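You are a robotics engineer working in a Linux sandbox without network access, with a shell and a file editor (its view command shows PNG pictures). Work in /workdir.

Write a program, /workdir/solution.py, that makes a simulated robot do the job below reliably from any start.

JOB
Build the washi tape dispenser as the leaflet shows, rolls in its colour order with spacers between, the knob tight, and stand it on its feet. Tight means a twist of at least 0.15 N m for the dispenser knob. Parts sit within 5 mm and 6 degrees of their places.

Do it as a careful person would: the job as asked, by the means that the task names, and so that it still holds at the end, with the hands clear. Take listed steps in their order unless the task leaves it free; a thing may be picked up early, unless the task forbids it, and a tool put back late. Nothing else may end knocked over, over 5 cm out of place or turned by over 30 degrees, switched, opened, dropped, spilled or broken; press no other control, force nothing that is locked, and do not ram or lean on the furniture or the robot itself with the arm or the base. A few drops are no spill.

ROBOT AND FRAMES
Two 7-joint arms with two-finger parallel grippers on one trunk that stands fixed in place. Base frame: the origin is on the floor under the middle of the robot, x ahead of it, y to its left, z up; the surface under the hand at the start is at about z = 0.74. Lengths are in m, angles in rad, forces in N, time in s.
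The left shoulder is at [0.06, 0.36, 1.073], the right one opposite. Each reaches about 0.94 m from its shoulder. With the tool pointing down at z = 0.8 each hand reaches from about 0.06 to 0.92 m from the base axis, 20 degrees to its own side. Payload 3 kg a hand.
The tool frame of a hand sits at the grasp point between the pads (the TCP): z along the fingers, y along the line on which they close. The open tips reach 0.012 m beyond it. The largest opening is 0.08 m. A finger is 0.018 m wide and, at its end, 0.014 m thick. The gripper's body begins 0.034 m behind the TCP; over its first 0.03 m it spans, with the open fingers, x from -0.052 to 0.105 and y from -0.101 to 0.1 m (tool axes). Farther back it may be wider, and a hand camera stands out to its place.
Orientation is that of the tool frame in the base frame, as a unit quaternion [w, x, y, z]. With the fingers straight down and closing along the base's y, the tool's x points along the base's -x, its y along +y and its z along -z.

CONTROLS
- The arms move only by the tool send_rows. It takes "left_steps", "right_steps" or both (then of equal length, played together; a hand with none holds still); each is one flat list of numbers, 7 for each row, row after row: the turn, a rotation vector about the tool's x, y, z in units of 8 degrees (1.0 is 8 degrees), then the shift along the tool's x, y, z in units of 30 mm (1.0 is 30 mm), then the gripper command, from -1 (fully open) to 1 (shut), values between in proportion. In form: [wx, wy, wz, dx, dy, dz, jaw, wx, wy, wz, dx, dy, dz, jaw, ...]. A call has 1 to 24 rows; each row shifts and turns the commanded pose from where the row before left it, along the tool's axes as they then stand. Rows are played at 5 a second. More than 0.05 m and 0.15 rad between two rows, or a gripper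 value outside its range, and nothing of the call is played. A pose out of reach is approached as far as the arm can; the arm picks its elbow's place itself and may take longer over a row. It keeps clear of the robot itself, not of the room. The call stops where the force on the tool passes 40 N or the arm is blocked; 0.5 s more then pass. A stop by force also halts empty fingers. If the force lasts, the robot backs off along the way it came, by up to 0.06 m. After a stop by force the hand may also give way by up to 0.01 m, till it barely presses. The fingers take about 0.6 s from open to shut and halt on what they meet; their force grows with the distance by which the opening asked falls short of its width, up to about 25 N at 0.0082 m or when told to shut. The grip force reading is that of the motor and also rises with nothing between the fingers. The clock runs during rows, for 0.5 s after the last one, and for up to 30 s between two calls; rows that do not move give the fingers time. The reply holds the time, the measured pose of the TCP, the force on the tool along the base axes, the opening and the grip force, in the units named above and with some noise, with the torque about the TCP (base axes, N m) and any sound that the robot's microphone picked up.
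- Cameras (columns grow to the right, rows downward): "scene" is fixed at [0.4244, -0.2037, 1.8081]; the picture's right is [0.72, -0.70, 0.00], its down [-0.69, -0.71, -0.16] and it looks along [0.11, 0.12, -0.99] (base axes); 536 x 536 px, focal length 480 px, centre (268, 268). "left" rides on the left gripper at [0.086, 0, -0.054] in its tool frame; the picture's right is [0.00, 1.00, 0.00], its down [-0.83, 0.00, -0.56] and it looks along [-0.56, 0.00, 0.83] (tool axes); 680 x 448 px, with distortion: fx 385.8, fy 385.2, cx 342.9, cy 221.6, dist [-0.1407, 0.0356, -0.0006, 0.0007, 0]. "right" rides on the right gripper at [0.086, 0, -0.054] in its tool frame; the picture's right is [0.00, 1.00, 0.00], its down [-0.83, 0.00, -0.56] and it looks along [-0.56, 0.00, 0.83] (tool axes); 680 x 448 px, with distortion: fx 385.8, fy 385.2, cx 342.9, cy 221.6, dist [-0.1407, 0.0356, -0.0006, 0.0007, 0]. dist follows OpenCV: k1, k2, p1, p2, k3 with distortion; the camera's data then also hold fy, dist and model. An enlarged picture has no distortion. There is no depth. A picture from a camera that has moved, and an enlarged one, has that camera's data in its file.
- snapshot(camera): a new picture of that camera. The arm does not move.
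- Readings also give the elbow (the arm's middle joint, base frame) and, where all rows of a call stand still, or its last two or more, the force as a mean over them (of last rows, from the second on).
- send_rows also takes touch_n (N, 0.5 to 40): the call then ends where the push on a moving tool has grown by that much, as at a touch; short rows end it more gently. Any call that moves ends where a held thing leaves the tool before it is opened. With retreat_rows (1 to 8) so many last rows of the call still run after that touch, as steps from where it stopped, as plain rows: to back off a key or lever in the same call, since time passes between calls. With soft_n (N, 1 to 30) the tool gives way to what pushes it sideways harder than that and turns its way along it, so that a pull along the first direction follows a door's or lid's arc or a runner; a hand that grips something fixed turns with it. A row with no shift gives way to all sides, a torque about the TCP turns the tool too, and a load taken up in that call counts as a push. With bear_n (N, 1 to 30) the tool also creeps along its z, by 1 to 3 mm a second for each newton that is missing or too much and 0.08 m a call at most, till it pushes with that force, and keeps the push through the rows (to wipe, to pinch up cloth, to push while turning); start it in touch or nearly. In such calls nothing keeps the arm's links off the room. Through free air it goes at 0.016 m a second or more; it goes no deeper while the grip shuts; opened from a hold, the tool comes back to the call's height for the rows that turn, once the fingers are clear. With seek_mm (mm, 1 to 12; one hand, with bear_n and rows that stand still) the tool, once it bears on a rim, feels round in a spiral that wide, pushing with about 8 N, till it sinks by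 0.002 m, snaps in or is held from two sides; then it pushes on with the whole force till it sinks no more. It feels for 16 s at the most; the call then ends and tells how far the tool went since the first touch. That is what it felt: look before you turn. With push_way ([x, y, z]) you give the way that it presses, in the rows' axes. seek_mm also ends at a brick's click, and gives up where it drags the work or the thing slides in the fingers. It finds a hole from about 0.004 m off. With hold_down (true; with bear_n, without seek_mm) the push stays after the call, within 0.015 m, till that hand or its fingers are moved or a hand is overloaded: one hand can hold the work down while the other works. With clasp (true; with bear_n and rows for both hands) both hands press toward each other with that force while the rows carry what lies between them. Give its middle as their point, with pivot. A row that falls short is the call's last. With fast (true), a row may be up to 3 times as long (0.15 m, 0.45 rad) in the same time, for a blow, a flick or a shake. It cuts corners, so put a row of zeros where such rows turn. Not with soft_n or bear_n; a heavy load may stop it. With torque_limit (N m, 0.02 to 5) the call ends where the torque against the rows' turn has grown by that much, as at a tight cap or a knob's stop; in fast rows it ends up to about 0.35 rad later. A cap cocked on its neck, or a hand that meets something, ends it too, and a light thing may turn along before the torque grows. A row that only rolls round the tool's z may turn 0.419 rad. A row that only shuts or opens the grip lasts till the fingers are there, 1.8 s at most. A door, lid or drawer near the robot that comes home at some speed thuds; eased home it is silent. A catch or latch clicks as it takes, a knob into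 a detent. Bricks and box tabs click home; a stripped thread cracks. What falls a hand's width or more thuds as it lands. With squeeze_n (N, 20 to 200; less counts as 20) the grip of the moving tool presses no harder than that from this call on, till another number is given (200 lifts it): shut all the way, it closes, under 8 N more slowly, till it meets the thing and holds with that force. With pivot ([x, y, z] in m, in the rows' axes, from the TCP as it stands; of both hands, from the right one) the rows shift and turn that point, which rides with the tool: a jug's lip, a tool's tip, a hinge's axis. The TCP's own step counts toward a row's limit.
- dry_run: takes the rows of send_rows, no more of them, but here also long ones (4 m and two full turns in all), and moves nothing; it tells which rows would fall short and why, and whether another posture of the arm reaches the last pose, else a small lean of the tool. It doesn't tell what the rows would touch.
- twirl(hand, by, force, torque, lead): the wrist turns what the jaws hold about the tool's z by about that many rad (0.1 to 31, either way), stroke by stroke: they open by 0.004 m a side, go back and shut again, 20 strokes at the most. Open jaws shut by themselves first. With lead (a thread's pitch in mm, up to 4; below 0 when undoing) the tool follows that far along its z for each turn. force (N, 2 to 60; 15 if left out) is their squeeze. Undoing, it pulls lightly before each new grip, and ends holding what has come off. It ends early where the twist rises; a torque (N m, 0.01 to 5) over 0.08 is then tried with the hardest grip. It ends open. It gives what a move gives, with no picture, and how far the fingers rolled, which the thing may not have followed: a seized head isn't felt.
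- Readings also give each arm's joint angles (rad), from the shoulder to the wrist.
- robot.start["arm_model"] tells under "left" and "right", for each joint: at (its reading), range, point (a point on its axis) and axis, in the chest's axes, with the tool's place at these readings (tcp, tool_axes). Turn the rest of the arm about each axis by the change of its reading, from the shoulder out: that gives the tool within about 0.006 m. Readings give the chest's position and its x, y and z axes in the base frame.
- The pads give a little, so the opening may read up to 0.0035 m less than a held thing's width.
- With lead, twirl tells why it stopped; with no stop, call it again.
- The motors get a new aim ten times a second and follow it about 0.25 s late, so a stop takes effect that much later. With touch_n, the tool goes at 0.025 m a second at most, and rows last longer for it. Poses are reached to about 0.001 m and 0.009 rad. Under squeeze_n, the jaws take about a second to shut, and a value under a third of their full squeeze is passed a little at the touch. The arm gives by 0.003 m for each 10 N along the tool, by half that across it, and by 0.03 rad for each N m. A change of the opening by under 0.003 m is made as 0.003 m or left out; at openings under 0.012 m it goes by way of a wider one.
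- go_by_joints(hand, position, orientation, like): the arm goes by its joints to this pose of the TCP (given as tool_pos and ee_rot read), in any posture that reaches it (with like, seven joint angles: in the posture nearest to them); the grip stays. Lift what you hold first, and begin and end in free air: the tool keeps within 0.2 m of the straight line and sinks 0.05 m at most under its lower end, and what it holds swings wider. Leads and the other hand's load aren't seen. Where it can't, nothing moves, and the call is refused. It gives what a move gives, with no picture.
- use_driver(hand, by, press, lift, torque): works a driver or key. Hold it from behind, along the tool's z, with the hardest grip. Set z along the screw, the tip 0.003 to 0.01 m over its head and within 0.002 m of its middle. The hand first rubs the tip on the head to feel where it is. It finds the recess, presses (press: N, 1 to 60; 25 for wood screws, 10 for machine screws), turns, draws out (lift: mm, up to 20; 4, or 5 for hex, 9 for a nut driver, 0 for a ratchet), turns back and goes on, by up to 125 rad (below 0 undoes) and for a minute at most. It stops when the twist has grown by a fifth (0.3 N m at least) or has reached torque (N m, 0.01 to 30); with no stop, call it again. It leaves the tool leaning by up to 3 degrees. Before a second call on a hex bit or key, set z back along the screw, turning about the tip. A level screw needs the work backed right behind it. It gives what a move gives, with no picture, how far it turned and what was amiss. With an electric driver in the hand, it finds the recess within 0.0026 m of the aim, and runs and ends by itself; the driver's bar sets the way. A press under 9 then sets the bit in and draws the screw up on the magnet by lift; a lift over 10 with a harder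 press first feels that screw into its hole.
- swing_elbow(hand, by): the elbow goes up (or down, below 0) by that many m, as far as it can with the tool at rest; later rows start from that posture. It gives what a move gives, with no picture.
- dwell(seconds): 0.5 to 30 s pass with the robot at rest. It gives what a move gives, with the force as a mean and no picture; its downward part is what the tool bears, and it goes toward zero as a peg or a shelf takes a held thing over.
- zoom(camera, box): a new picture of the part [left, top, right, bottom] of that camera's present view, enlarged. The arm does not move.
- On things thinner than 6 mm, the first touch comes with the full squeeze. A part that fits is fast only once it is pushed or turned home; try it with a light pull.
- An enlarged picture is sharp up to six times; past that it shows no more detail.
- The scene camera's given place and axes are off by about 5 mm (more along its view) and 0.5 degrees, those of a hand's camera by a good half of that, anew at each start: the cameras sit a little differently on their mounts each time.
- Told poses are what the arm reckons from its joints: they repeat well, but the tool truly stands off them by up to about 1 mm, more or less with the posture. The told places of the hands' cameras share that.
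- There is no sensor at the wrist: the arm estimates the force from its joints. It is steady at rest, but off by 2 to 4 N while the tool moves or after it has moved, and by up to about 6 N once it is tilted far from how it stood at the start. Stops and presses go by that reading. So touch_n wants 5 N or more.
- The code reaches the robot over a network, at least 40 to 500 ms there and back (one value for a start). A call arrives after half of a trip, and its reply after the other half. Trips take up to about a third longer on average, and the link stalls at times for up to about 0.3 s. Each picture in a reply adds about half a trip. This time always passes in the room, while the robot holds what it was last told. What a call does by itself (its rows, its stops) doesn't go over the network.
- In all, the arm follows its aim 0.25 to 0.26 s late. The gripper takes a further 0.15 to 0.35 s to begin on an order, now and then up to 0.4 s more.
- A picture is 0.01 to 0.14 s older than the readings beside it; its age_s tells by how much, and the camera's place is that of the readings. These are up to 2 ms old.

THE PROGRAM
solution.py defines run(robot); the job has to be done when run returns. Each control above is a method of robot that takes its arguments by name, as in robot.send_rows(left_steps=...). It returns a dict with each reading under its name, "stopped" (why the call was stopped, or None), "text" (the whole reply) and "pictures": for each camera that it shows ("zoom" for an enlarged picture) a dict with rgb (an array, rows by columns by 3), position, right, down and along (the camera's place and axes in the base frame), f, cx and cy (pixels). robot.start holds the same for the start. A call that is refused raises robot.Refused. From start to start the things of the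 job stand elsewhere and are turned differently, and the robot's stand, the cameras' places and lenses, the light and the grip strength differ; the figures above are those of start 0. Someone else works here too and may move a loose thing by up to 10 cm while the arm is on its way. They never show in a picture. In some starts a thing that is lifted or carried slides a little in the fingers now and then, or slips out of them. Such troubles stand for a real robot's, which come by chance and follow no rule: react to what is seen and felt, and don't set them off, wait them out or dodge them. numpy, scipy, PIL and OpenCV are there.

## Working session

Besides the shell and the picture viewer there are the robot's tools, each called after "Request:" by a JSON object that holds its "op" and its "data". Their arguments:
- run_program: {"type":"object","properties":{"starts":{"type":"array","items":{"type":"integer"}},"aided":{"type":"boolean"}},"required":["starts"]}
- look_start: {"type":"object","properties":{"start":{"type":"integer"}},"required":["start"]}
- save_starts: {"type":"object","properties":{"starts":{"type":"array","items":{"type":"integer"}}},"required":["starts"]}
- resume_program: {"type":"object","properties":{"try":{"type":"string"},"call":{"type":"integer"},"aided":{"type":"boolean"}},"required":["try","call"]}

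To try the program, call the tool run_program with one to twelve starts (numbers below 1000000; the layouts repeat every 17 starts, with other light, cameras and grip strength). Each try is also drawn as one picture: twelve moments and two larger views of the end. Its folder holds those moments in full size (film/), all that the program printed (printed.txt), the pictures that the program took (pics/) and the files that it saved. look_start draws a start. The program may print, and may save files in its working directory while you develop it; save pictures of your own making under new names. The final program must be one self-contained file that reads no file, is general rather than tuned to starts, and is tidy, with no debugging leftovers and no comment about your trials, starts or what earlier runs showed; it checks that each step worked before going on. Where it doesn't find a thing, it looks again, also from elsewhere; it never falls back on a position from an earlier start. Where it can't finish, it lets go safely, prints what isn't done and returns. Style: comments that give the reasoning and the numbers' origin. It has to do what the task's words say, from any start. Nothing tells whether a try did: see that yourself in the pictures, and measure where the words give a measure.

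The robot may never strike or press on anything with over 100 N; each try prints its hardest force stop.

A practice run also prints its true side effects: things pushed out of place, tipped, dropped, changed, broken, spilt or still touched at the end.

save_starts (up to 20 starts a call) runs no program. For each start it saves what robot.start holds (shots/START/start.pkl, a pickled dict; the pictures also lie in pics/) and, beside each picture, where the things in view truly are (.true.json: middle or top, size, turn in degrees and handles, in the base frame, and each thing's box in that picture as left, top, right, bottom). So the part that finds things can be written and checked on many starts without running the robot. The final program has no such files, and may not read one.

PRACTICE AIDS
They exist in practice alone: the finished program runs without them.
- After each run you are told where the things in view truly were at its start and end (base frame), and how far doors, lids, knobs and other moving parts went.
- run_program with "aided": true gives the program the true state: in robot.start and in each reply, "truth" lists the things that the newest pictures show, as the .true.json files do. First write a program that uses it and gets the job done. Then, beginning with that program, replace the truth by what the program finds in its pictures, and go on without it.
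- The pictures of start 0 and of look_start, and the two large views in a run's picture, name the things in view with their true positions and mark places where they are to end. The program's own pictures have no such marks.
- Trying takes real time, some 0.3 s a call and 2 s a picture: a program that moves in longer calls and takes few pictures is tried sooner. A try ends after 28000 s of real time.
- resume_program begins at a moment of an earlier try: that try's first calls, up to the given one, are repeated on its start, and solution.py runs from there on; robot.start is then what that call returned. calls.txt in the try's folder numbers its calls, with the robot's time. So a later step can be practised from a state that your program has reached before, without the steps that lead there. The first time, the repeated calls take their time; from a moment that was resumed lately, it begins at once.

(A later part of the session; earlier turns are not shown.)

```bash
cd /workdir; cat src/a_geometry.py src/b_shapes.py
```

```text
"""Builds the washi tape dispenser axle up, tightens its knob and stands it on its feet.

Every part is found by fitting its known outline to the pictures of the hand cameras. Before a
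part goes on, both the part in the fingers and its seat are measured with the same camera, so
that slides in the grip, moved things and most of the arm's own error drop out.
"""
import contextlib
import copy
import functools
import itertools

import cv2
import numpy as np
from scipy.optimize import least_squares
from scipy.spatial.transform import Rotation

MM = 0.001
DEG = np.pi / 180
UP = np.array([0.0, 0.0, 1.0])
TABLE = 0.74  # given with the job


class Failure(Exception):
    """A step cannot be completed."""


class Retry(Exception):
    """One attempt at a step has come to nothing; things have to be looked at anew."""


# ---------------------------------------------------------------------------------- geometry

def frame(position=(0, 0, 0), rotation=np.eye(3)):
    pose = np.eye(4)
    pose[:3, :3], pose[:3, 3] = rotation, position
    return pose


def rotation_by(vector):
    return Rotation.from_rotvec(np.asarray(vector, float)).as_matrix()


def rotation_vector(rotation):
    return Rotation.from_matrix(rotation).as_rotvec()


def inverse(pose):
    return frame(-pose[:3, :3].T @ pose[:3, 3], pose[:3, :3].T)


def apply(pose, points):
    return np.asarray(points) @ pose[:3, :3].T + pose[:3, 3]


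def nudge(six):
    """The pose for a shift (first three numbers) and a rotation vector (last three)."""
    return frame(six[:3], rotation_by(six[3:]))


def offset(start, goal):
    """The six numbers that nudge one pose onto another."""
    step = inverse(start) @ goal
    return np.r_[step[:3, 3], rotation_vector(step[:3, :3])]


def upright(position, yaw=0.0):
    return frame(position, rotation_by(UP * yaw))


def standing(pose):
    """The pose on the table under this one."""
    return upright([*pose[:2, 3], TABLE], bearing(pose[:3, 0]))


def raised(pose, height):
    return frame(UP * height) @ pose


def turned(pose, point, vector):
    """The pose after a turn by a rotation vector about a point, both in the base frame."""
    return frame(point, rotation_by(vector)) @ frame(-np.asarray(point)) @ pose


def level(angle):
    return np.array([np.cos(angle), np.sin(angle), 0.0])


def bearing(vector):
    return np.arctan2(vector[1], vector[0])


def wrap(angle):
    return (angle + np.pi) % (2 * np.pi) - np.pi


def span(a, b):
    """Distance on the table between two points."""
    return np.hypot(a[0] - b[0], a[1] - b[1])


def turn_onto(a, b):
    """The shortest rotation vector that takes the unit vector a to b."""
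    axis = np.cross(a, b)
    sine = np.linalg.norm(axis)
    return axis / max(sine, 1e-9) * np.arctan2(sine, a @ b)


def discrepancy(a, b):
    """How far two poses differ (m); a turn counts by what it does at 0.1 m."""
    return (np.linalg.norm(a[:3, 3] - b[:3, 3])
            + 0.1 * np.linalg.norm(rotation_vector(a[:3, :3].T @ b[:3, :3])))


def tilt_of(pose):
    return np.arccos(np.clip(pose[2, 2], -1, 1))


def pointing_down(heading, lean=0.0, roll=0.0):
    """Tool axes with the camera looking toward the heading; lean swings the tips that way."""
    return (rotation_by(UP * heading) @ rotation_by([0, -lean, 0]) @ rotation_by([roll, 0, 0])
            @ np.diag([-1.0, 1.0, -1.0]))


def heading_of(tool):
    return bearing(tool[:3, 1]) - np.pi / 2


# ------------------------------------------------------------------------------------ shapes

def circle(radius, centre=(0, 0)):
    """Points (m) and outward normals of a circle given in mm."""
    angles = np.linspace(0, 2 * np.pi, int(np.clip(3 * radius, 14, 56)), endpoint=False)
    normals = np.column_stack([np.cos(angles), np.sin(angles), 0 * angles])
    return (radius * normals + [*centre, 0]) * MM, normals


def polygon(corners):
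    """Points (m) and outward normals along an outline given anticlockwise in mm."""
    corners = np.column_stack([corners, np.zeros(len(corners))])
    points, normals = [], []
    for a, b in zip(corners, np.roll(corners, -1, axis=0)):
        length = np.linalg.norm(b - a)
        clear = min(0.3, 4 / length)  # the real corners are rounded
        for share in np.linspace(clear, 1 - clear, int(np.clip(length / 3, 2, 40))):
            points.append((a + share * (b - a)) * MM)
            normals.append(np.cross(b - a, UP) / length)
    return np.array(points), np.array(normals)


class Solid:
    """A convex prism along z, in mm: round for a radius, else with the given corners.

    A chamfer is a prism of its smaller radius; only the rim at its free end is a real edge.
    Faint holes have the same colour on both sides of their rim.
    """

    def __init__(self, outline, low, high, colour=None, holes=(), faint=(), chamfer=None):
        self.radius = outline * MM if np.isscalar(outline) else None
        self.centre = np.zeros(3)
        self.rim, self.normals = circle(outline) if self.radius else polygon(outline)
        self.low, self.high, self.colour, self.chamfer = low * MM, high * MM, colour, chamfer
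        self.holes, self.sure_holes = [circle(*hole) for hole in (*holes, *faint)], len(holes)
        sides = np.unique(self.normals.round(6), axis=0, return_index=True)[1]
        self.planes = np.vstack([self.normals[sides], UP, -UP])
        self.limits = np.r_[(self.rim * self.normals).sum(1)[sides], self.high, -self.low]

    def shifted(self, shift):
        other, flat = copy.copy(self), shift * [1, 1, 0]
        other.centre, other.rim = self.centre + flat, self.rim + flat
        other.low, other.high = self.low + shift[2], self.high + shift[2]
        other.holes = [(points + flat, normals) for points, normals in self.holes]
        other.limits = self.limits + self.planes @ shift
        return other

    def hides(self, points, eye, margin):
        """Which points' lines of sight pass through this solid, grown by the margin."""
        rate = (eye - points) @ self.planes.T + 1e-12
        crossing = (self.limits + margin - points @ self.planes.T) / rate
        return np.where(rate < 0, crossing, 0).max(1) < np.where(rate > 0, crossing, 1).min(1)

    def caps(self, eye):
        """The height of each end and whether its face is turned to the eye."""
        caps = {"low": (self.low, eye[2] < self.low), "high": (self.high, eye[2] > self.high)}
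        return [caps[self.chamfer]] if self.chamfer else caps.values()

    def edges(self, eye, creases):
        """Yields the edges that the eye sees: points, directions and the way out of the solid.
        A crease, between an end and a wall that are both in sight, shows only in some light."""
        across = ((eye - self.rim) * self.normals).sum(1)
        # The wall has to look 8 mrad (3 pixels) high, or its two edges run together.
        distinct = (self.high - self.low) * across > 0.008 * np.sum((eye - UP * self.high) ** 2)
        for height, open_to_view in self.caps(eye):
            keep = ((across > 0) != open_to_view) | ((across > 0) & bool(self.chamfer))
            keep |= distinct & open_to_view & creases
            yield self.rim[keep] + UP * height, np.cross(UP, self.normals[keep]), self.normals[keep]
            if open_to_view:
                for points, normals in self.holes[:None if creases else self.sure_holes]:
                    yield points + UP * height, np.cross(UP, normals), -normals
        if self.radius and not self.chamfer:
            count = int(np.clip((self.high - self.low) / (2 * MM), 1, 40))
            axis = self.centre + UP * np.linspace(self.low, self.high, count + 2)[1:-1, None]
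            opening = np.arccos(self.radius / max(span(eye, self.centre), self.radius))
            for side in (-opening, opening):
                outward = np.tile(level(bearing(eye - self.centre) + side), (count, 1))
                yield axis + self.radius * outward, np.tile(UP, (count, 1)), outward

    def paint(self, eye):
        """Points that show the colour: near the rim of an open end and on the facing wall."""
        wall = self.rim[self.normals @ level(bearing(eye - self.centre)) > 0.7][::2]
        face = 0.88 * self.rim[::2] + 0.12 * self.centre
        count = int(np.clip((self.high - self.low) / (7 * MM), 0, 8))
        points = [wall + UP * z for z in np.linspace(self.low, self.high, count + 2)[1:-1]]
        points += [face + UP * z for z, open_to_view in self.caps(eye) if open_to_view]
        return np.vstack(points + [wall[:0]])


class Shape:
    """A rigid thing. Its solids are fitted to pictures; its covers only hide them.

    middle is the point (mm) about which searches turn it. core holds points round that middle
    which show its colour whichever way the thing is turned on the table.
    """

    def __init__(self, solids, covers=(), middle=(0, 0, 0), core=None):
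        self.solids, self.covers = list(solids), list(covers)
        self.middle, self.core = np.array(middle) * MM, core
        colours = {solid.colour for solid in self.solids} - {None}
        self.colour = colours.pop() if len(colours) == 1 else None
        self.coaxial = [solid for solid in self.solids if solid.radius and not solid.centre.any()]
        self.round = self.coaxial == self.solids
        self.cloud = np.vstack([solid.rim + UP * height for solid in self.solids
                                for height in np.linspace(solid.low, solid.high, 4)])

    def unhidden(self, points, eye):
        return ~(hidden(points, eye, self.solids, -0.4 * MM) | hidden(points, eye, self.covers, MM))

    def edges(self, pose, eye, sure):
        """The edges in sight; if sure, only those that part one colour from another."""
        eye, pieces = apply(inverse(pose), eye), []
        for solid in self.solids:
            alike = [other for other in self.solids
                     if sure and other is not solid and other.colour == solid.colour]
            for piece in solid.edges(eye, creases=not sure):
                backed = hidden(piece[0], 2 * piece[0] - eye, alike, -0.4 * MM)
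                pieces.append([part[~backed] for part in piece])
        points, *vectors = (np.vstack(part) for part in zip(*pieces))
        keep = self.unhidden(points, eye)
        return apply(pose, points[keep]), *(vector[keep] @ pose[:3, :3].T for vector in vectors)

    def paint(self, pose, eye):
        """The colours in sight, each with the points that should show it."""
        eye = apply(inverse(pose), eye)
        for colour in {solid.colour for solid in self.solids} - {None}:
            points = np.vstack([s.paint(eye) for s in self.solids if s.colour == colour])
            yield colour, apply(pose, points[self.unhidden(points, eye)])

    def behind(self, covers):
        return Shape(self.solids, self.covers + covers, self.middle / MM, self.core)


def shifted(solids, shift):
    return [solid.shifted(shift) for solid in solids]


def hidden(points, eye, solids, margin):
    """Which points lie behind any of the solids."""
    result = np.zeros(len(points), bool)
    for solid in solids:
        result |= solid.hides(points, eye, margin)
    return result


def ring_core(radius, height):
    return circle(radius)[0][::4] + UP * height * MM


def rod_core(low, high):
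    return np.linspace(low, high, 8)[:, None] * UP * MM


# All sizes are in mm and were measured on the parts in calibrated pictures. A part's frame has
# its origin under its own axis. On both plates x points away from the rail, y away from the foot.
PLATE = [(-57, -30), (32, -30), (28, 6.2), (26.5, 12.2), (23.2, 17.9), (18.2, 22.4),
         (12.2, 25.1), (6.1, 26), (-20, 26), (-57, 2)]
FOOT = 30 * MM  # from the axle to the plates' flat edge
RAIL_HOLE = (-44, -8)
BASE = Solid(PLATE, 0.4, 8.6, "wood", holes=[(5, RAIL_HOLE)])  # 9 thick, with eased edges
COLUMN = Solid(14.45, 9, 114, "wood")
AXLE_TOP = [Solid(12.45, 114, 116, "wood", chamfer="high"),
            Solid(6, 116, 123.4, "wood"), Solid(4.85, 123.4, 124.9, "wood", chamfer="high"),
            Solid(3, 124.9, 134.6), Solid(2, 134.6, 135.8, chamfer="high")]
AXLE_HEIGHT = 136 * MM
AXLE = Shape([COLUMN, BASE, *AXLE_TOP], core=rod_core(25, 105))
# The leaflet's order, from the base plate up.
COLOUR_ORDER = ("pink", "orange", "yellow", "green", "blue", "purple")
# The two circles on a roll's face are the edges of its white core.
ROLLS = {colour: Shape([Solid(22.05, 0, 15, colour, holes=[(16.65,)], faint=[(15.2,)])],
                       middle=(0, 0, 7.5), core=ring_core(19, 15)) for colour in COLOUR_ORDER}
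SPACER = Shape([Solid(25, 0, 3, "white", holes=[(15.15,)])],
               middle=(0, 0, 1.5), core=ring_core(20, 3))
RAIL = Shape([Solid(6.5, 8, 115, "teal"),
              Solid(4.2, 1.2, 8, "teal"), Solid(3, 0, 1.2, "teal", chamfer="low"),
              Solid(4.2, 115, 121.8, "teal"), Solid(3, 121.8, 123, "teal", chamfer="high")],
             middle=(0, 0, 61.5), core=rod_core(50, 105))
SIDE = Shape([Solid(PLATE, 0.3, 8.8, "wood", holes=[(6.75,), (5, RAIL_HOLE)])],
             middle=(-10, -2, 4.5), core=ring_core(21, 9) + [-10 * MM, -2 * MM, 0])
KNOB = Shape([Solid(14.55, 1.7, 15.5, "pink"), Solid(12.2, 15.5, 18.3, "pink", chamfer="high")],
             middle=(0, 0, 9), core=np.vstack([ring_core(5, 18), ring_core(11, 18)]))
TRAY_HALF, TRAY_FLOOR, PEDESTAL = 135 * MM, 4 * MM, 12 * MM
TRAY = Shape([Solid([(-135, -135), (135, -135), (135, 135), (-135, 135)], 0, 12)])
TRAY_RIM = Shape([Solid([(-h, -h), (h, -h), (h, h), (-h, h)], 0, 12) for h in (124, 129, 134)])
# The rail's block and the spacers' pedestals, with heights from the table.
STANDS = {RAIL: Shape([Solid(19, 0, 35)]), SPACER: Shape([Solid(20, 0, 12)])}
RAIL_IN_BLOCK = RAIL.behind(shifted(STANDS[RAIL].solids, -8 * MM * UP))

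# Hue and its half width in degrees, then the least and greatest saturation, after white balance.
COLOURS = {"pink": (333, 25, 0.25, 1), "orange": (24, 11, 0.5, 1), "yellow": (48, 11, 0.42, 1),
           "green": (135, 27, 0.27, 1), "blue": (213, 17, 0.3, 1), "purple": (272, 24, 0.2, 1),
           "teal": (179, 17, 0.3, 1), "wood": (31, 14, 0.22, 0.72), "white": (0, 180, 0, 0.2)}
```

```bash
cd /workdir; cat src/c_vision.py
```

```text
# ------------------------------------------------------------------------------------ vision

GOOD_FIT = 0.65  # the right place has 0.8 to 1 of an outline on edges, a wrong one about half


class View:
    """One picture, with the poses of tool and camera. blockers are what stands in its way,
    as pairs of solids and their pose."""

    def __init__(self, picture, tool, mount, gains, blockers):
        self.picture, self.tool, self.blockers = picture, tool, list(blockers)
        self.camera = tool @ mount
        self.eye = self.camera[:3, 3]
        image = cv2.GaussianBlur((picture["rgb"] * gains).astype(np.float32), (0, 0), 0.8)
        self.extent = np.array(image.shape[1::-1])
        self.hsv = cv2.cvtColor(image, cv2.COLOR_RGB2HSV)
        # Shadows change brightness alone, so for edges it counts less than colour.
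        self.image = image - 0.6 * image.mean(2, keepdims=True)
        self.maps = {}

    def pixels(self, points):
        return project(self.picture, self.camera, points)

    def pixel_size(self, point):
        return np.linalg.norm(point - self.eye) / self.picture["f"]

    def inside(self, pixels):
        return ((pixels > 2) & (pixels < self.extent - 3)).all(-1)

    def shows(self, points):
        shown = self.inside(self.pixels(points))
        for solids, pose in self.blockers:
            back = inverse(pose)
            shown &= ~hidden(apply(back, points), apply(back, self.eye), solids, MM)
        return shown

    def read(self, values, pixels):
        """A map's values at these pixels, zero outside the picture."""
        column, row = np.moveaxis(np.clip(pixels + 0.5, 0, self.extent - 1).astype(int), -1, 0)
        return values[row, column] * self.inside(pixels)

    def colour(self, name):
        if name not in self.maps:
            hue, width, least, most = COLOURS[name]
            h, s, v = np.moveaxis(self.hsv, -1, 0)
            self.maps[name] = ((abs((h - hue + 180) % 360 - 180) <= width) & (s >= least)
                               & (s <= most) & (v > (90 if name == "white" else 20)))
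        return self.maps[name]

    def orientation(self, blur):
        """Edge directions as complex numbers of twice the angle, near 1 in size on any clear
        edge, so that neither the light nor the background's colour decides a match."""
        if blur not in self.maps:
            slope = slopes(self.image, blur)
            self.maps[blur] = (slope ** 2).sum(-1) / ((abs(slope) ** 2).sum(-1) + 150)
        return self.maps[blur]

    def border(self, colour, blur):
        """The direction in which a colour ends, as complex numbers."""
        if (colour, blur) not in self.maps:
            self.maps[colour, blur] = -slopes(self.colour(colour).astype(np.float32), blur)
        return self.maps[colour, blur]

    def outline(self, shape, pose, sure=False):
        """The shape's edge points that are in sight, their outward normals in the picture as
        complex numbers, and the share of the whole outline that they make up."""
        points, *vectors = shape.edges(pose, self.eye, sure)
        keep = self.shows(points)
        points = points[keep]
        along, outward = ((self.pixels(points + 0.1 * MM * vector[keep]) - self.pixels(points))
                          @ [1, 1j] for vector in vectors)
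        normals = 1j * along / (abs(along) + 1e-12)
        normals *= np.where((outward * normals.conj()).real < 0, -1, 1)
        return points, normals, keep.sum() / max(len(keep), 1)

    def colour_share(self, shape, pose, shifts=np.zeros((1, 1, 3))):
        hits = [self.read(self.colour(colour), self.pixels(points[self.shows(points)] + shifts))
                for colour, points in shape.paint(pose, self.eye)]
        hits = np.hstack(hits) if hits else np.zeros((len(shifts), 0))
        return hits.mean(1) if hits.shape[1] > 3 else np.ones(len(shifts))

    def scores(self, shape, pose, shifts, step):
        """How well edges and colour match for each shift of the pose, at a grain of step m."""
        points, normals, seen = self.outline(shape, pose)
        if seen < 0.25 or not len(shifts):
            return np.zeros(len(shifts))
        blur = max(1, round(0.45 * step / self.pixel_size(points.mean(0))))
        pixels = self.pixels(points + shifts[:, None])
        match = self.read(self.orientation(blur), pixels) * normals.conj() ** 2
        if shape.colour:
            match += self.read(self.border(shape.colour, blur), pixels) * normals.conj()
        # Rare directions weigh more, so that a rod's short ends count as much as its sides.
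        weights = 1 / ((normals[:, None] * normals.conj()).real ** 2).sum(1)
        return (match.real @ weights / weights.sum() * min(1, seen + 0.3)
                + 0.4 * self.colour_share(shape, pose, shifts[:, None]))

    def nearest_edges(self, points, normals, window):
        """Offsets (pixels) along the normals to the strongest edges, and which ones are clear."""
        steps = np.arange(-window - 1, window + 1.01, 0.5)
        profile = 0
        for aside in (-1.5j, 0, 1.5j):
            line = (self.pixels(points) @ [1, 1j])[:, None] + (steps + aside) * normals[:, None]
            profile = profile + cv2.remap(self.image, np.float32(line.real), np.float32(line.imag),
                                          cv2.INTER_CUBIC) / 3
        slope = np.linalg.norm(profile[:, 2:] - profile[:, :-2], axis=2)
        best = slope[:, 1:-1].argmax(1) + 1
        before, peak, after = (slope[np.arange(len(best)), best + k] for k in (-1, 0, 1))
        between = 0.5 * (before - after) / np.minimum(before - 2 * peak + after, -1e-6)
        clear = (peak > 2) & (peak >= before) & (peak >= after)
        return steps[best + 1] + 0.5 * np.clip(between, -1, 1), clear

    def quality(self, shape, pose):
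        """Share of the visible outline that lies on edges; zero unless the colour is right."""
        points, normals, seen = self.outline(shape, pose, sure=True)
        if seen < 0.35 or len(points) < 12 or self.colour_share(shape, pose)[0] < 0.5:
            return 0.0
        # With this blur an edge counts up to about 0.7 mm away, the rings' play on the axle.
        blur = max(1, round(0.3 * MM / self.pixel_size(points.mean(0))))
        found = self.read(self.orientation(blur), self.pixels(points)) * normals.conj() ** 2
        matched = found.real > np.maximum(0.7 * abs(found), 0.1)
        # Long straight edges match even where the thing has slid along them, so the direction
        # that fits worst counts for half.
        weights = (normals * np.exp(1j * np.arange(12) * 15 * DEG)[:, None]).real ** 2
        worst = ((weights @ matched + 1.5 * matched.mean()) / (weights.sum(1) + 2)).min()
        return (matched.mean() + worst) / 2

    def colour_fit(self, shape, pose):
        """Share of the visible outline at which the shape's colour ends, to within 2 mm."""
        points, normals, _ = self.outline(shape, pose, sure=True)
        step = np.column_stack([normals.real, normals.imag]) * 2 * MM / self.pixel_size(pose[:3, 3])
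        inner, outer = (self.read(self.colour(shape.colour), self.pixels(points) + side * step)
                        for side in (-1, 1))
        return np.sum(inner > outer) / max(len(points), 40)


def slopes(image, blur):
    """Gradients as complex numbers, scaled so that a step reads as its height."""
    image = cv2.GaussianBlur(image, (0, 0), blur)
    return (cv2.Sobel(image, -1, 1, 0) + 1j * cv2.Sobel(image, -1, 0, 1)) * (2.5 * blur / 8)


def project(lens, camera, points):
    local = (np.asarray(points) - camera[:3, 3]) @ camera[:3, :3]
    depth = np.maximum(local[..., 2], 1e-3)
    # The distortion formula folds back far outside the picture.
    x, y = np.clip(local[..., 0] / depth, -1.5, 1.5), np.clip(local[..., 1] / depth, -1.5, 1.5)
    if "dist" in lens:
        k1, k2, p1, p2, k3 = lens["dist"]
        r2 = x * x + y * y
        radial = 1 + r2 * (k1 + r2 * (k2 + r2 * k3))
        x, y = (x * radial + 2 * p1 * x * y + p2 * (r2 + 2 * x * x),
                y * radial + 2 * p2 * x * y + p1 * (r2 + 2 * y * y))
    return np.stack([lens["f"] * x + lens["cx"], lens.get("fy", lens["f"]) * y + lens["cy"]], -1)


def lattice(reach, step):
    """All points of a grid with this step, out to reach on each axis."""
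    counts = 2 * np.ceil(np.divide(reach, step)).astype(int) + 1
    axes = [np.linspace(-end, end, count) for end, count in zip(reach, counts)]
    return np.array(list(itertools.product(*axes)))


def strides(shape, pose, basis, step):
    """The shifts and turns about the basis frame that move the shape by about one step."""
    points = apply(inverse(basis) @ pose, shape.cloud) ** 2
    levers = np.sqrt((points.sum(1, keepdims=True) - points).max(0))
    return np.r_[step, step, step, 1.3 * step / levers]


def search(view, shape, pose, basis, reach, step):
    """The best pose on a grid of shifts and turns about the basis frame."""
    shifts = lattice(reach[:3], step) @ basis[:3, :3].T
    best, best_score = pose, -np.inf
    for turn in lattice(reach[3:], strides(shape, pose, basis, step)[3:]):
        trial = turned(pose, basis[:3, 3], basis[:3, :3] @ turn)
        # The small cost of a turn settles ties in favour of the expected pose.
        scores = view.scores(shape, trial, shifts, step) - 0.002 * np.linalg.norm(turn)
        if scores.max() > best_score:
            best, best_score = frame(shifts[scores.argmax()]) @ trial, scores.max()
    return best


def refine(view, shape, pose, expected, basis, spread):
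    """Least squares on sub-pixel edges near a pose. spread tells for each shift and turn about
    the basis frame how far the thing may plausibly be from the expected pose; zero holds it."""
    free = np.flatnonzero(spread)
    spread = np.asarray(spread)[free]

    def moved(units):
        six = np.zeros(6)
        six[free] = units * spread
        return basis @ nudge(six) @ inverse(basis)

    units = offset(basis, pose @ inverse(expected) @ basis)[free] / spread
    for window in (1.2 * MM, 0.8 * MM, 0.55 * MM):
        points, normals, _ = view.outline(shape, moved(units) @ expected)
        if len(points) < 12:
            break
        size = view.pixel_size(points.mean(0))
        offsets, clear = view.nearest_edges(points, normals, max(2.0, window / size))
        resting = apply(inverse(moved(units)), points)
        flow = [view.pixels(apply(moved(units + 0.01 * e), resting)) - view.pixels(points)
                for e in np.eye(len(free))]
        rates = (np.array(flow) @ [1, 1j] * normals.conj()).real.T[clear] * size / 0.01
        gaps, change = offsets[clear] * size, np.zeros(len(free))
        # Errors of neighbouring points go together: an outline is worth about 20 independent
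        # points, each good to 0.15 mm. Beyond twice its spread, the expectation loses weight.
        worth = 20 / max(len(gaps), 20) / (0.15 * MM) ** 2
        trust = np.eye(len(free)) / (1 + units @ units / 4)
        for _ in range(6):
            weights = worth / (1 + ((gaps - rates @ change) / (0.3 * window)) ** 2)
            change = np.linalg.solve(rates.T * weights @ rates + trust,
                                     rates.T * weights @ gaps - trust @ units)
        units += change
    return moved(units) @ expected


def locate(view, shape, expected, reaches, spread, basis=None):
    """Fits a shape where it is expected and, coarse to fine, within each of the reaches until
    one fit is beyond doubt. Returns the best pose and the quality of its fit.

    reaches and spread refer to the basis frame, by default the base axes at the shape's middle.
    """
    basis = frame(apply(expected, shape.middle)) if basis is None else basis
    finest = max(MM, 1.5 * view.pixel_size(apply(expected, shape.middle)))

    def judged(pose, bonus):
        pose = refine(view, shape, pose, expected, basis, spread)
        quality = view.quality(shape, pose)
        return quality + view.scores(shape, pose, np.zeros((1, 3)), finest)[0] + bonus, quality, pose

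    fits = [judged(expected, 0.05)]
    for reach in reaches:
        pose = search(view, shape, expected, basis, reach, 3 * finest)
        near = np.minimum(reach, strides(shape, expected, basis, 3 * finest))
        for _ in range(2):
            centre = frame(apply(pose @ inverse(expected), basis[:3, 3]), basis[:3, :3])
            pose = search(view, shape, pose, centre, near, finest)
        fits.append(judged(pose, 0))
        _, quality, pose = max(fits, key=lambda fit: fit[0])
        if quality > GOOD_FIT + 0.15:
            break
    return pose, quality


def locate_resting(view, shape, pose, reach=10 * MM, turn=8 * DEG, rise=0.4 * MM):
    """Fits a thing that stands level, at about the given height."""
    if shape.round and abs(pose[2, 2]) > 0.9:
        turn = 0
    reaches = [[reach, reach, 0, 0, 0, angle] for angle in sorted({min(turn, 25 * DEG), turn})]
    return locate(view, shape, pose, reaches, [5 * MM, 5 * MM, rise, 0, 0, min(turn, 5 * DEG)])


def peaks(shifts, scores, count):
    """The indices of the best scores whose shifts lie at least 20 mm apart."""
    left, found = np.argsort(-scores, kind="stable"), []
    while len(left) and len(found) < count:
        found.append(left[0])
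        left = left[np.linalg.norm(shifts[left] - shifts[left[0]], axis=1) > 20 * MM]
    return found


def find(view, shape, pose, radius, count=4):
    """All good fits of a resting thing within a radius of the pose, turned any way, best first."""
    step, cell = 3 * MM, 45 * MM
    middle = apply(pose, shape.middle)
    shifts = lattice([radius, radius, 0], step)
    shifts = shifts[view.inside(view.pixels(middle + shifts))]
    scores = np.zeros(len(shifts))
    if shape.core is not None:
        core = apply(pose, shape.core) if abs(pose[2, 2]) > 0.9 else middle[None]
        scores = view.read(view.colour(shape.colour), view.pixels(core + shifts[:, None])).mean(1)
        shifts, scores = shifts[scores > 0.6], scores[scores > 0.6]
    if abs(pose[2, 2]) > 0.9 and shape.coaxial:
        # Round solids look the same however they are turned, but not from wherever they are seen.
        rounds = Shape(shape.coaxial, shape.covers)
        cells = np.round(shifts / cell) * cell
        for centre in np.unique(cells, axis=0):
            here = (cells == centre).all(1)
            scores[here] = view.scores(rounds, frame(centre) @ pose, shifts[here] - centre, step)
    fits = []
    for index in peaks(shifts, scores, count):
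        fit, quality = locate_resting(view, shape, frame(shifts[index]) @ pose, 12 * MM, np.pi, 0)
        whole = view.inside(view.pixels(apply(fit, shape.cloud))).mean() > 0.9
        new = all(span(fit[:3, 3], other[:3, 3]) > 0.02 for other, _ in fits)
        if quality > GOOD_FIT and whole and new:
            fits.append((fit, quality))
    return sorted(fits, key=lambda fit: -fit[1])


def locate_tilted(view, shape, pose):
    """Fits a thing that may lean any way. Its distance only shows in its size, so is less exact."""
    angles = np.array([15, 15, 8 * (not shape.round)]) * DEG
    return locate(view, shape, pose, [np.r_[8 * MM, 8 * MM, 8 * MM, angles]],
                  np.r_[8 * MM, 8 * MM, 8 * MM, angles / 2], pose @ frame(shape.middle))


def tumbles(shape, tilts, step):
    """Yields the orientations that have one of these tilts (deg), about a step apart."""
    stride = strides(shape, frame(), frame(shape.middle), step)[3:]
    yaws = [0] if shape.round else np.arange(0, 2 * np.pi, stride[2])
    for tilt in np.array(tilts) * DEG:
        count = 1 + int(2 * np.pi * np.sin(tilt) / stride[:2].min())
        for way, yaw in itertools.product(np.arange(count) * 2 * np.pi / count, yaws):
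            yield rotation_by(level(way) * tilt) @ rotation_by(UP * yaw)


def fallen_poses(view, shape, centre, radius, tilts):
    """Rough poses, best first, for a thing whose lowest point is about as high as the centre."""
    step, size = 4 * MM, int(45 * MM / view.pixel_size(centre)) + 1
    coloured = cv2.blur(np.float32(view.colour(shape.colour)), (size, size)) > 0.08
    shifts = lattice([radius, radius, 0], step)
    best, poses = np.zeros(len(shifts)), np.zeros((len(shifts), 4, 4))
    for axes in tumbles(shape, tilts, step):
        middle = centre - UP * ((shape.cloud - shape.middle) @ axes[2]).min()
        pose, scores = frame(middle - axes @ shape.middle, axes), np.zeros(len(shifts))
        likely = np.flatnonzero(view.read(coloured, view.pixels(middle + shifts)))
        likely = likely[view.colour_share(shape, pose, shifts[likely, None]) > 0.6]
        scores[likely] = view.scores(shape, pose, shifts[likely], step)
        poses[scores > best], best = pose, np.maximum(best, scores)
    return [frame(shifts[k]) @ poses[k] for k in peaks(shifts, best, 12) if best[k] > 0]


def find_tray(view, middle):
    """The pose of a tray, given the middle of the parts that lie on it, or None."""
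    pose = upright([middle[0], middle[1], TABLE])
    pose = search(view, TRAY, pose, pose, [0.07, 0.07, 0, 0, 0, 45 * DEG], 7 * MM)
    pose = search(view, TRAY, pose, pose, [9 * MM, 9 * MM, 0, 0, 0, 3 * DEG], 3 * MM)
    # Of the score, 0.4 comes from having no colour to match.
    return pose if view.scores(TRAY, pose, np.zeros((1, 3)), 3 * MM)[0] > 0.7 else None
```

```bash
cd /workdir; cat src/d_arm.py src/z_dev.py; cat mk.sh mki.sh
```

```text
# -------------------------------------------------------------------------------------- arms

ROW_TURN, ROW_SHIFT, FULL_OPENING = 8 * DEG, 0.03, 0.08  # units of send_rows
FINGERTIP = 12 * MM  # beyond the grasp point
CLEAR = TABLE + 0.19  # grasp point in transit: a held roll passes 40 mm over the axle's stud
STRIDE, PAUSE = 0.035, np.zeros(6)  # the longest row, and one that stands still
TOUCH = 10.0  # N; the force estimate is off by up to 6 N


def picture_axes(picture):
    """The camera's axes, made exactly square again after their rounding."""
    axes = np.array([picture["right"], picture["down"], picture["along"]]).T
    return Rotation.from_matrix(axes).as_matrix()


class Arm:
    """One arm with its gripper and camera. tool is the measured pose, aim the commanded one."""

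    def __init__(self, robot, side):
        self.robot, self.side = robot, side
        self.outward = 1 if side == "left" else -1
        model = robot.start["arm_model"][side]
        self.shoulder = np.add(robot.start["chest position"], model["point"][0])
        self.note(robot.start)
        self.aim, self.gap = self.tool.copy(), FULL_OPENING
        self.lens = robot.start["pictures"][side]
        self.told_mount = inverse(self.tool) @ frame(self.lens["position"], picture_axes(self.lens))
        self.mount = self.told_mount
        # The near-white tablecloth fills the brighter part of the picture above the fingers.
        pixels = self.lens["rgb"][:300].reshape(-1, 3).astype(float)
        brightness = pixels.sum(1)
        self.gains = 200 / np.median(pixels[brightness >= np.percentile(brightness, 70)], axis=0)
        self.first_view = self.view(self.lens)
        self.part, self.held = None, None  # what the fingers hold, and its pose in the tool frame
        self.rest = None  # the pose in which that can be put down again

    def note(self, reply):
        w, x, y, z = reply[self.side + "_ee_rot"]
        axes = Rotation.from_quat([x, y, z, w]).as_matrix()
        self.tool = frame(reply[self.side + "_tool_pos"], axes)
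        self.opening = reply[self.side + "_opening"]
        self.push = reply[self.side + "_ft_force"][2]
        self.wrist = reply[self.side + "_joint angles"][6]

    # Reach

    def azimuth(self, point):
        return bearing(point - self.shoulder)

    def spare_reach(self, tool):
        """By how much the wrist stays within the stretched arm (lengths from arm_model)."""
        flange = tool[:3, 3] - 0.207 * tool[:3, 2] - self.shoulder
        along = flange @ tool[:3, 2]
        return 0.719 - np.hypot(along, np.linalg.norm(flange - along * tool[:3, 2]) - 0.088)

    def twist(self, tool):
        """The heading against the line from the shoulder. It is about the angle of the last
        joint, whose range is -209 to 119 deg."""
        twist = wrap(heading_of(tool) - self.azimuth(tool[:3, 3])) * self.outward
        return wrap(twist + 45 * DEG) - 45 * DEG

    def spin_to(self, goal):
        """The turn about the vertical on the way to a goal; the short way round might lead
        through the wrist's stop."""
        twist = self.wrist + wrap(self.twist(self.aim) - self.wrist)
        swing = wrap(self.azimuth(goal[:3, 3]) - self.azimuth(self.aim[:3, 3]))
        return swing + (self.twist(goal) - twist) * self.outward

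    def can_take(self, tool):
        return self.spare_reach(tool) > 4 * MM and -195 * DEG < self.twist(tool) < 116 * DEG

    def leaning(self, point, heading):
        """The tool pointing down at a point, leaning outward no more than the reach demands."""
        outward = level(self.azimuth(point))
        for lean in np.arange(0, 26) * DEG:
            tool = frame(point, rotation_by(np.cross(outward, UP) * lean) @ pointing_down(heading))
            if self.spare_reach(tool) > 14 * MM:
                break
        return tool

    def looking_at(self, point, distance, heading, roll=0.0):
        """The tool pose that puts a point in the middle of the picture."""
        axes = pointing_down(heading, roll=roll)
        return frame(point - axes @ apply(self.mount, [0, 0, distance]), axes)

    # Motion

    @staticmethod
    def rows(start, goal, step, spin=0.0):
        """Rows along a straight line, of which spin is a turn about the vertical."""
        shift = goal[:3, 3] - start[:3, 3]
        tilt = rotation_vector(start[:3, :3].T @ rotation_by(-UP * spin) @ goal[:3, :3])
        count = max(np.linalg.norm(shift) / step, (abs(spin) + np.linalg.norm(tilt)) / 0.14, 1)
        poses = [frame(start[:3, 3] + shift * share,
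                       rotation_by(UP * spin * share) @ start[:3, :3] @ rotation_by(tilt * share))
                 for share in np.linspace(0, 1, int(np.ceil(count)) + 1)]
        return [offset(a, b) for a, b in zip(poses, poses[1:])]

    def play(self, rows, **options):
        """Plays rows of shifts (m) and turns (rad). Returns whether nothing stopped them."""
        jaw = 1 - 2 * self.gap / FULL_OPENING
        for first in range(0, len(rows), 24):
            batch = rows[first:first + 24]
            steps = [float(value) for row in batch
                     for value in (*row[3:] / ROW_TURN, *row[:3] / ROW_SHIFT, jaw)]
            reply = self.robot.send_rows(**{self.side + "_steps": steps}, **options)
            self.note(reply)
            if reply["stopped"] or "out of reach" in reply["text"]:
                on_line = "row's line" in reply["text"]
                self.aim = self.as_far_as_got(batch) if on_line else self.tool.copy()
                return False
            for row in batch:
                self.aim = self.aim @ nudge(row)
        return True

    def as_far_as_got(self, rows):
        """The pose on the rows' way that is nearest to the tool; a touch leaves the aim there."""
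        start, way = self.aim, []
        for row in rows:
            way += [start @ nudge(row * share) for share in np.linspace(0, 1, 20)]
            start = way[-1]
        return min(way, key=lambda pose: discrepancy(pose, self.tool))

    def move(self, *poses, step=STRIDE, **options):
        """Goes through the poses in straight lines. Returns whether nothing stopped it."""
        rows = []
        for start, goal in zip((self.aim, *poses), poses):
            # The arm lags by a row, so it would cut a corner without a pause.
            rows += [PAUSE] * bool(rows) + self.rows(start, goal, step)
        return self.play(rows, **options)

    def travel(self, goal):
        """Up to a clear height, across and down to the goal."""
        start, end = (raised(pose, max(0, self.clear_height() - pose[2, 3]))
                      for pose in (self.aim, goal))
        rows = self.rows(start, end, STRIDE, self.spin_to(goal))
        if start[2, 3] > self.aim[2, 3]:
            rows = self.rows(self.aim, start, STRIDE) + [PAUSE] + rows
        if end[2, 3] > goal[2, 3]:
            rows += [PAUSE] + self.rows(end, goal, STRIDE)
        if not self.play(rows):
            raise Retry("the arm was stopped on its way")
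        # Rows are relative, so errors in the aim would add up. What the tool is off by in free
        # air is such an error, plus about 0.5 mm of friction in the joints.
        if discrepancy(self.tool, goal) > 4 * MM:
            self.aim = self.tool.copy()
            self.move(goal)
        else:
            self.aim = self.aim @ nudge(offset(self.aim, self.tool) / 2)

    def clear_height(self):
        """The height at which the hand and what it holds pass 20 mm over the axle's stud."""
        overhang = apply(self.held, self.part.shape.cloud)[:, 2].max() if self.part else 0
        return max(CLEAR, TABLE + AXLE_HEIGHT + 0.02 + overhang)

    def rise(self):
        if self.aim[2, 3] < self.clear_height():
            self.move(raised(self.aim, self.clear_height() - self.aim[2, 3]), step=0.02)

    def feel(self, goal, step=4 * MM):
        """Moves slowly and stops at a touch. Returns whether the goal was reached."""
        return self.move(goal, step=step, touch_n=TOUCH)

    def correct(self, goal, point, tolerance):
        """Takes out the arm's lag of up to 1 mm at a point that rides with the tool. Small steps
        overshoot as the joints break loose, so each one takes out only a share."""
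        for share in (0.7, 0.5, 0.5, 0.3, 0.3, 0.3):
            error = point - apply(self.tool @ inverse(goal), point)
            if np.hypot(*error[:2]) < tolerance:
                break
            self.move(frame(error * share) @ self.aim)

    def open(self, gap):
        self.gap, self.part = min(gap, FULL_OPENING), None
        self.play([PAUSE])

    def close(self, width, force=20):
        """Shuts the fingers. Returns whether they met something of about this width."""
        self.gap = 0.0
        self.play([PAUSE], squeeze_n=force)
        return self.grips(width)

    def grips(self, width):
        return -4 * MM < self.opening - width < 2.5 * MM  # the pads give by up to 3.5 mm

    # Camera

    def fingers(self):
        """Both fingers with their poses in the tool frame: blocks that widen toward the hand."""
        half = self.opening / 2 / MM
        finger = Solid([(half, -34), (half + 60, -34), (half + 15, 12), (half, 12)], -12, 12)
        return [([finger], frame(rotation=np.array([[0, 0, side], [side, 0, 0], [0, 1, 0]])))
                for side in (1, -1)]

    def view(self, picture):
        # The camera's told axes have more digits than the tool's quaternion.
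        tool = frame(self.tool[:3, 3], picture_axes(picture) @ self.told_mount[:3, :3].T)
        blockers = [(solids, tool @ pose) for solids, pose in self.fingers()]
        return View(picture, tool, self.mount, self.gains, blockers)

    def look(self, points=None, margin=15 * MM):
        """A picture, enlarged on the given points if that gains detail."""
        if points is not None:
            camera = self.tool @ self.mount
            pixels = project(self.lens, camera, points)
            extent = np.array(self.lens["rgb"].shape[1::-1])
            border = margin * self.lens["f"] / np.linalg.norm(points.mean(0) - camera[:3, 3])
            low, high = np.clip([pixels.min(0) - border, pixels.max(0) + border], 0, extent)
            size = max(*(high - low) / extent, 0.25) * extent
            if size[0] < 0.9 * extent[0]:
                corner = np.clip((low + high - size) / 2, 0, extent - size)
                box = [int(value) for value in (*corner, *corner + size)]
                return self.view(self.robot.zoom(camera=self.side, box=box)["pictures"]["zoom"])
        return self.view(self.robot.snapshot(camera=self.side)["pictures"][self.side])

    def calibrate(self, sightings, middles):
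        """Finds the camera's true mount from rings seen from several sides, and returns the
        error that is left. Each sighting holds a ring's index, the tool's pose and the ring's
        middle in the camera's frame. middles are the rings' rough places, at their known heights.
        """
        def residuals(values):
            mount = self.told_mount @ nudge(values[:6] * MM)
            places = middles + values[6:].reshape(-1, 2) @ np.eye(2, 3) * MM
            errors = []
            for index, tool, seen in sightings:
                expected = apply(inverse(tool @ mount), places[index])
                # Only the direction of a sighting is exact, to about 0.2 mm.
                errors += list((expected - seen * expected[2] / seen[2])[:2] / (0.2 * MM))
            return np.r_[errors, values[:6] / [3, 3, 3, 5, 5, 5]]  # off by 3 mm and 5 mrad

        values = np.zeros(6 + 2 * len(middles))
        for loss in ("soft_l1", "cauchy"):
            values = least_squares(residuals, values, loss=loss, f_scale=2.0).x
        self.mount = self.told_mount @ nudge(values[:6] * MM)
        return np.median(abs(residuals(values)[:-6])) * 0.2 * MM




# ======== development hooks (not part of the final program)
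import pickle as _pickle, sys as _sys, time as _time
np.set_printoptions(precision=4, suppress=True, linewidth=200)
class _Recorder:
    """Logs every call; the first calls may come from an earlier log."""
    def __init__(self, robot, replay=None, upto=0):
        self._robot, self._old, self._upto, self.n = robot, replay, upto, 0
        self._file = open("rec.pkl", "wb") if robot is not None else None
        self.Refused = robot.Refused if robot is not None else KeyError
        self.start = self._unpack(replay[0][2]) if replay else robot.start
        self._save("start", {}, self.start); self.truth = {}; self._note(self.start); self.clock = 0
    def _unpack(self, r):
        r = dict(r); r["pictures"] = {k: dict(p, rgb=cv2.imdecode(p["rgb"], 1)) for k, p in r.get("pictures", {}).items()}; return r
    def _save(self, name, kw, r):
        if self._file:
            r = dict(r); r["pictures"] = {k: dict(p, rgb=cv2.imencode(".png", p["rgb"])[1]) for k, p in (r.get("pictures") or {}).items()}
            _pickle.dump((name, kw, r), self._file); self._file.flush()
    def _note(self, r):
        if r.get("truth"): self.truth = r["truth"]
        self.clock = r.get("clock", getattr(self, "clock", 0))
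    def __getattr__(self, name):
        def call(**kw):
            self.n += 1
            if self._old and self.n <= self._upto:
                if self.n >= len(self._old) or self._old[self.n][0] != name and {name, self._old[self.n][0]} != {"zoom", "snapshot"}:
                    raise SystemExit(f"replay ends or diverges at {self.n}: {name}")
                r = self._unpack(self._old[self.n][2])
                if r["pictures"]:
                    p = list(r["pictures"].values())[0]; r["pictures"] = {"zoom" if name == "zoom" else kw["camera"]: p}
            else:
                r = getattr(self._robot, name)(**kw)
            self._save(name, kw, r); self._note(r)
            extra = [l for l in r["text"].split("\n") if not l.startswith(("left_", "right_", "chest", "clock", "stops so far")) and "joints allow" not in l]
            if name == "send_rows" and extra: print("   !", self.n, extra)
            return r
        return call
def _load(path):
    out = []
    with open(path, "rb") as f:
        while True:
            try: out.append(_pickle.load(f))
            except EOFError: return out
_R = [None]; _FITS = []; _T0 = _time.time()
def _true(point):
    t = min(_R[0].truth, key=lambda t: np.linalg.norm(np.array(t["centre"]) - point), default=None)
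    return "" if t is None else f"true {t['name']} d={((point - t['centre']) * 1e3).round(1)} yaw {t['yaw']} tilt {t['tilt']}"
def _wrap(cls, name, after):
    f = getattr(cls, name)
    def g(self, *a, **k):
        r = f(self, *a, **k); print(f"[{_R[0].n} t={_R[0].clock:.0f} w={_time.time()-_T0:.0f}] {name}", after(self, r, *a)); return r
    setattr(cls, name, g)
def _pp(T): return f"{(T[:3, 3] * 1e3).round(1)} yaw {np.degrees(bearing(T[:3, 0])):.1f} tilt {np.degrees(tilt_of(T)):.1f}"
_wrap(Arm, "calibrate", lambda s, r, a, b: f"{s.side} n={len(a)} res {r*1e3:.3f} mount {(s.mount[:3,3]*1e3).round(2)} {(rotation_vector(s.told_mount[:3,:3].T@s.mount[:3,:3])*1e3).round(1)}")
_wrap(Arm, "close", lambda s, r, *a: f"{s.side} {r} {s.opening} F {s.push}")
_wrap(Arm, "correct", lambda s, r, g, p, t: f"err {((apply(s.tool @ inverse(g), p) - p) * 1e3).round(2)}")
_wrap(Job, "survey", lambda s, r: f"site {s.site} front {s.front:.3f} trays {[_pp(t) for t in s.trays.values()]} missing {[p.name for p in s.parts if p.pose is None]}")
_wrap(Job, "plan_grasp", lambda s, r, a, p: f"{p.name} {_pp(p.pose)} {a.side} gap {r[0]:.4f} turn {np.degrees(r[1]):.0f} {r[2:]} clear {np.array(clearances(s.grasp_pose(a, p, *r[1:]), r[0], s.obstacles(p))) * 1e3}")
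_wrap(Job, "spot", lambda s, r, v, p, *a: "None" if r is None else f"{p.name} {_pp(r)} {_true(apply(r, p.shape.middle))}")
_wrap(Job, "choose_site", lambda s, r, *a: f"{r}")
_wrap(Job, "hand_over", lambda s, r, *a: f"{r.side}")
_wrap(Job, "see_axle", lambda s, r, *a: f"{r} {_pp(s.axle)} {_true(apply(s.axle, [-.0125, -.002, .068]))}")
_wrap(Job, "measure_held", lambda s, r, a, *v: f"{((apply(a.held, a.part.shape.middle + UP * .0465 * (a.part.shape is RAIL)) - UP * a.part.above) * 1e3).round(1)} axis {np.degrees(a.held[:2, 2]).round(1)} {_true(apply(r.tool @ a.held, a.part.shape.middle))}")
_wrap(Job, "close_up", lambda s, r, *a: _pp(r))
_wrap(Job, "lower", lambda s, r, a, *x: f"left {r*1e3:.1f} F {a.push}")
_wrap(Job, "is_seated", lambda s, r, a, p: f"{p.name} {r} ======")
_wrap(Job, "stroke", lambda s, r, a, *x: f"{x} {r} q7 {a.wrist} {_pp(s.axle)} {_true(apply(s.axle, [0, 0, .137]))}")
_wrap(Job, "is_standing", lambda s, r, *x: f"{r}")
_locate = locate
def locate(view, shape, pose, *a, **k):
    fit, q = _locate(view, shape, pose, *a, **k)
    caller = _sys._getframe(1); caller = caller.f_back if caller.f_code.co_name == "locate_resting" else caller
    if _R[0]._robot is None: _FITS.append((_R[0].n, caller.f_code.co_name, view, shape, fit, list(view.blockers)))
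    if caller.f_code.co_name not in ("find", "calibrate", "locate_tilted", "fit_fallen"):
        print(f"      fit {caller.f_code.co_name} q={q:.2f} c={view.colour_share(shape, fit)[0]:.2f} moved {((apply(fit, shape.middle) - apply(pose, shape.middle)) * 1e3).round(1)}")
    return fit, q
_fit = Job.fit
SKIP_RINGS = False; ATTEMPTS = 4
Job.fit = lambda s, p: None if SKIP_RINGS and p.is_ring else _fit(s, p)
_run = run
REPLAY = None
def run(robot):
    _R[0] = _Recorder(robot, *((_load(f"/workdir/runs/{REPLAY[0]}/rec.pkl"), REPLAY[1]) if REPLAY else ()))
    import builtins
    log = open("log.txt", "w"); _print = builtins.print
    def p(*a, **k):
        _print(*a, **k, file=log); log.flush()
        if not str(a[0]).startswith(("[", " ")): _print(f"[{_R[0].n} t={_R[0].clock:.0f}]", *a)
    globals()["print"] = p
    print("wall", _time.strftime("%H:%M:%S"))
    _run(_R[0])
    print("end wall", _time.strftime("%H:%M:%S"))
#!/bin/bash
# mk.sh final | mk.sh [try call]
cd /workdir
if [ "$1" = final ]; then cat src/[a-y]_*.py > solution.py
else cat src/[a-z]_*.py > solution.py; [ -n "$1" ] && echo "REPLAY = ('$1', $2)" >> solution.py; fi
python -c "import ast;ast.parse(open('solution.py').read())" && wc -l solution.py
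#!/bin/bash
# mki.sh "python lines" [try call]: dev build with injected drops
cd /workdir; ./mk.sh $2 $3 >/dev/null; cat dev/inject.py >> solution.py; echo -e "$1" >> solution.py
python -c "import ast;ast.parse(open('solution.py').read())" && wc -l solution.py
```

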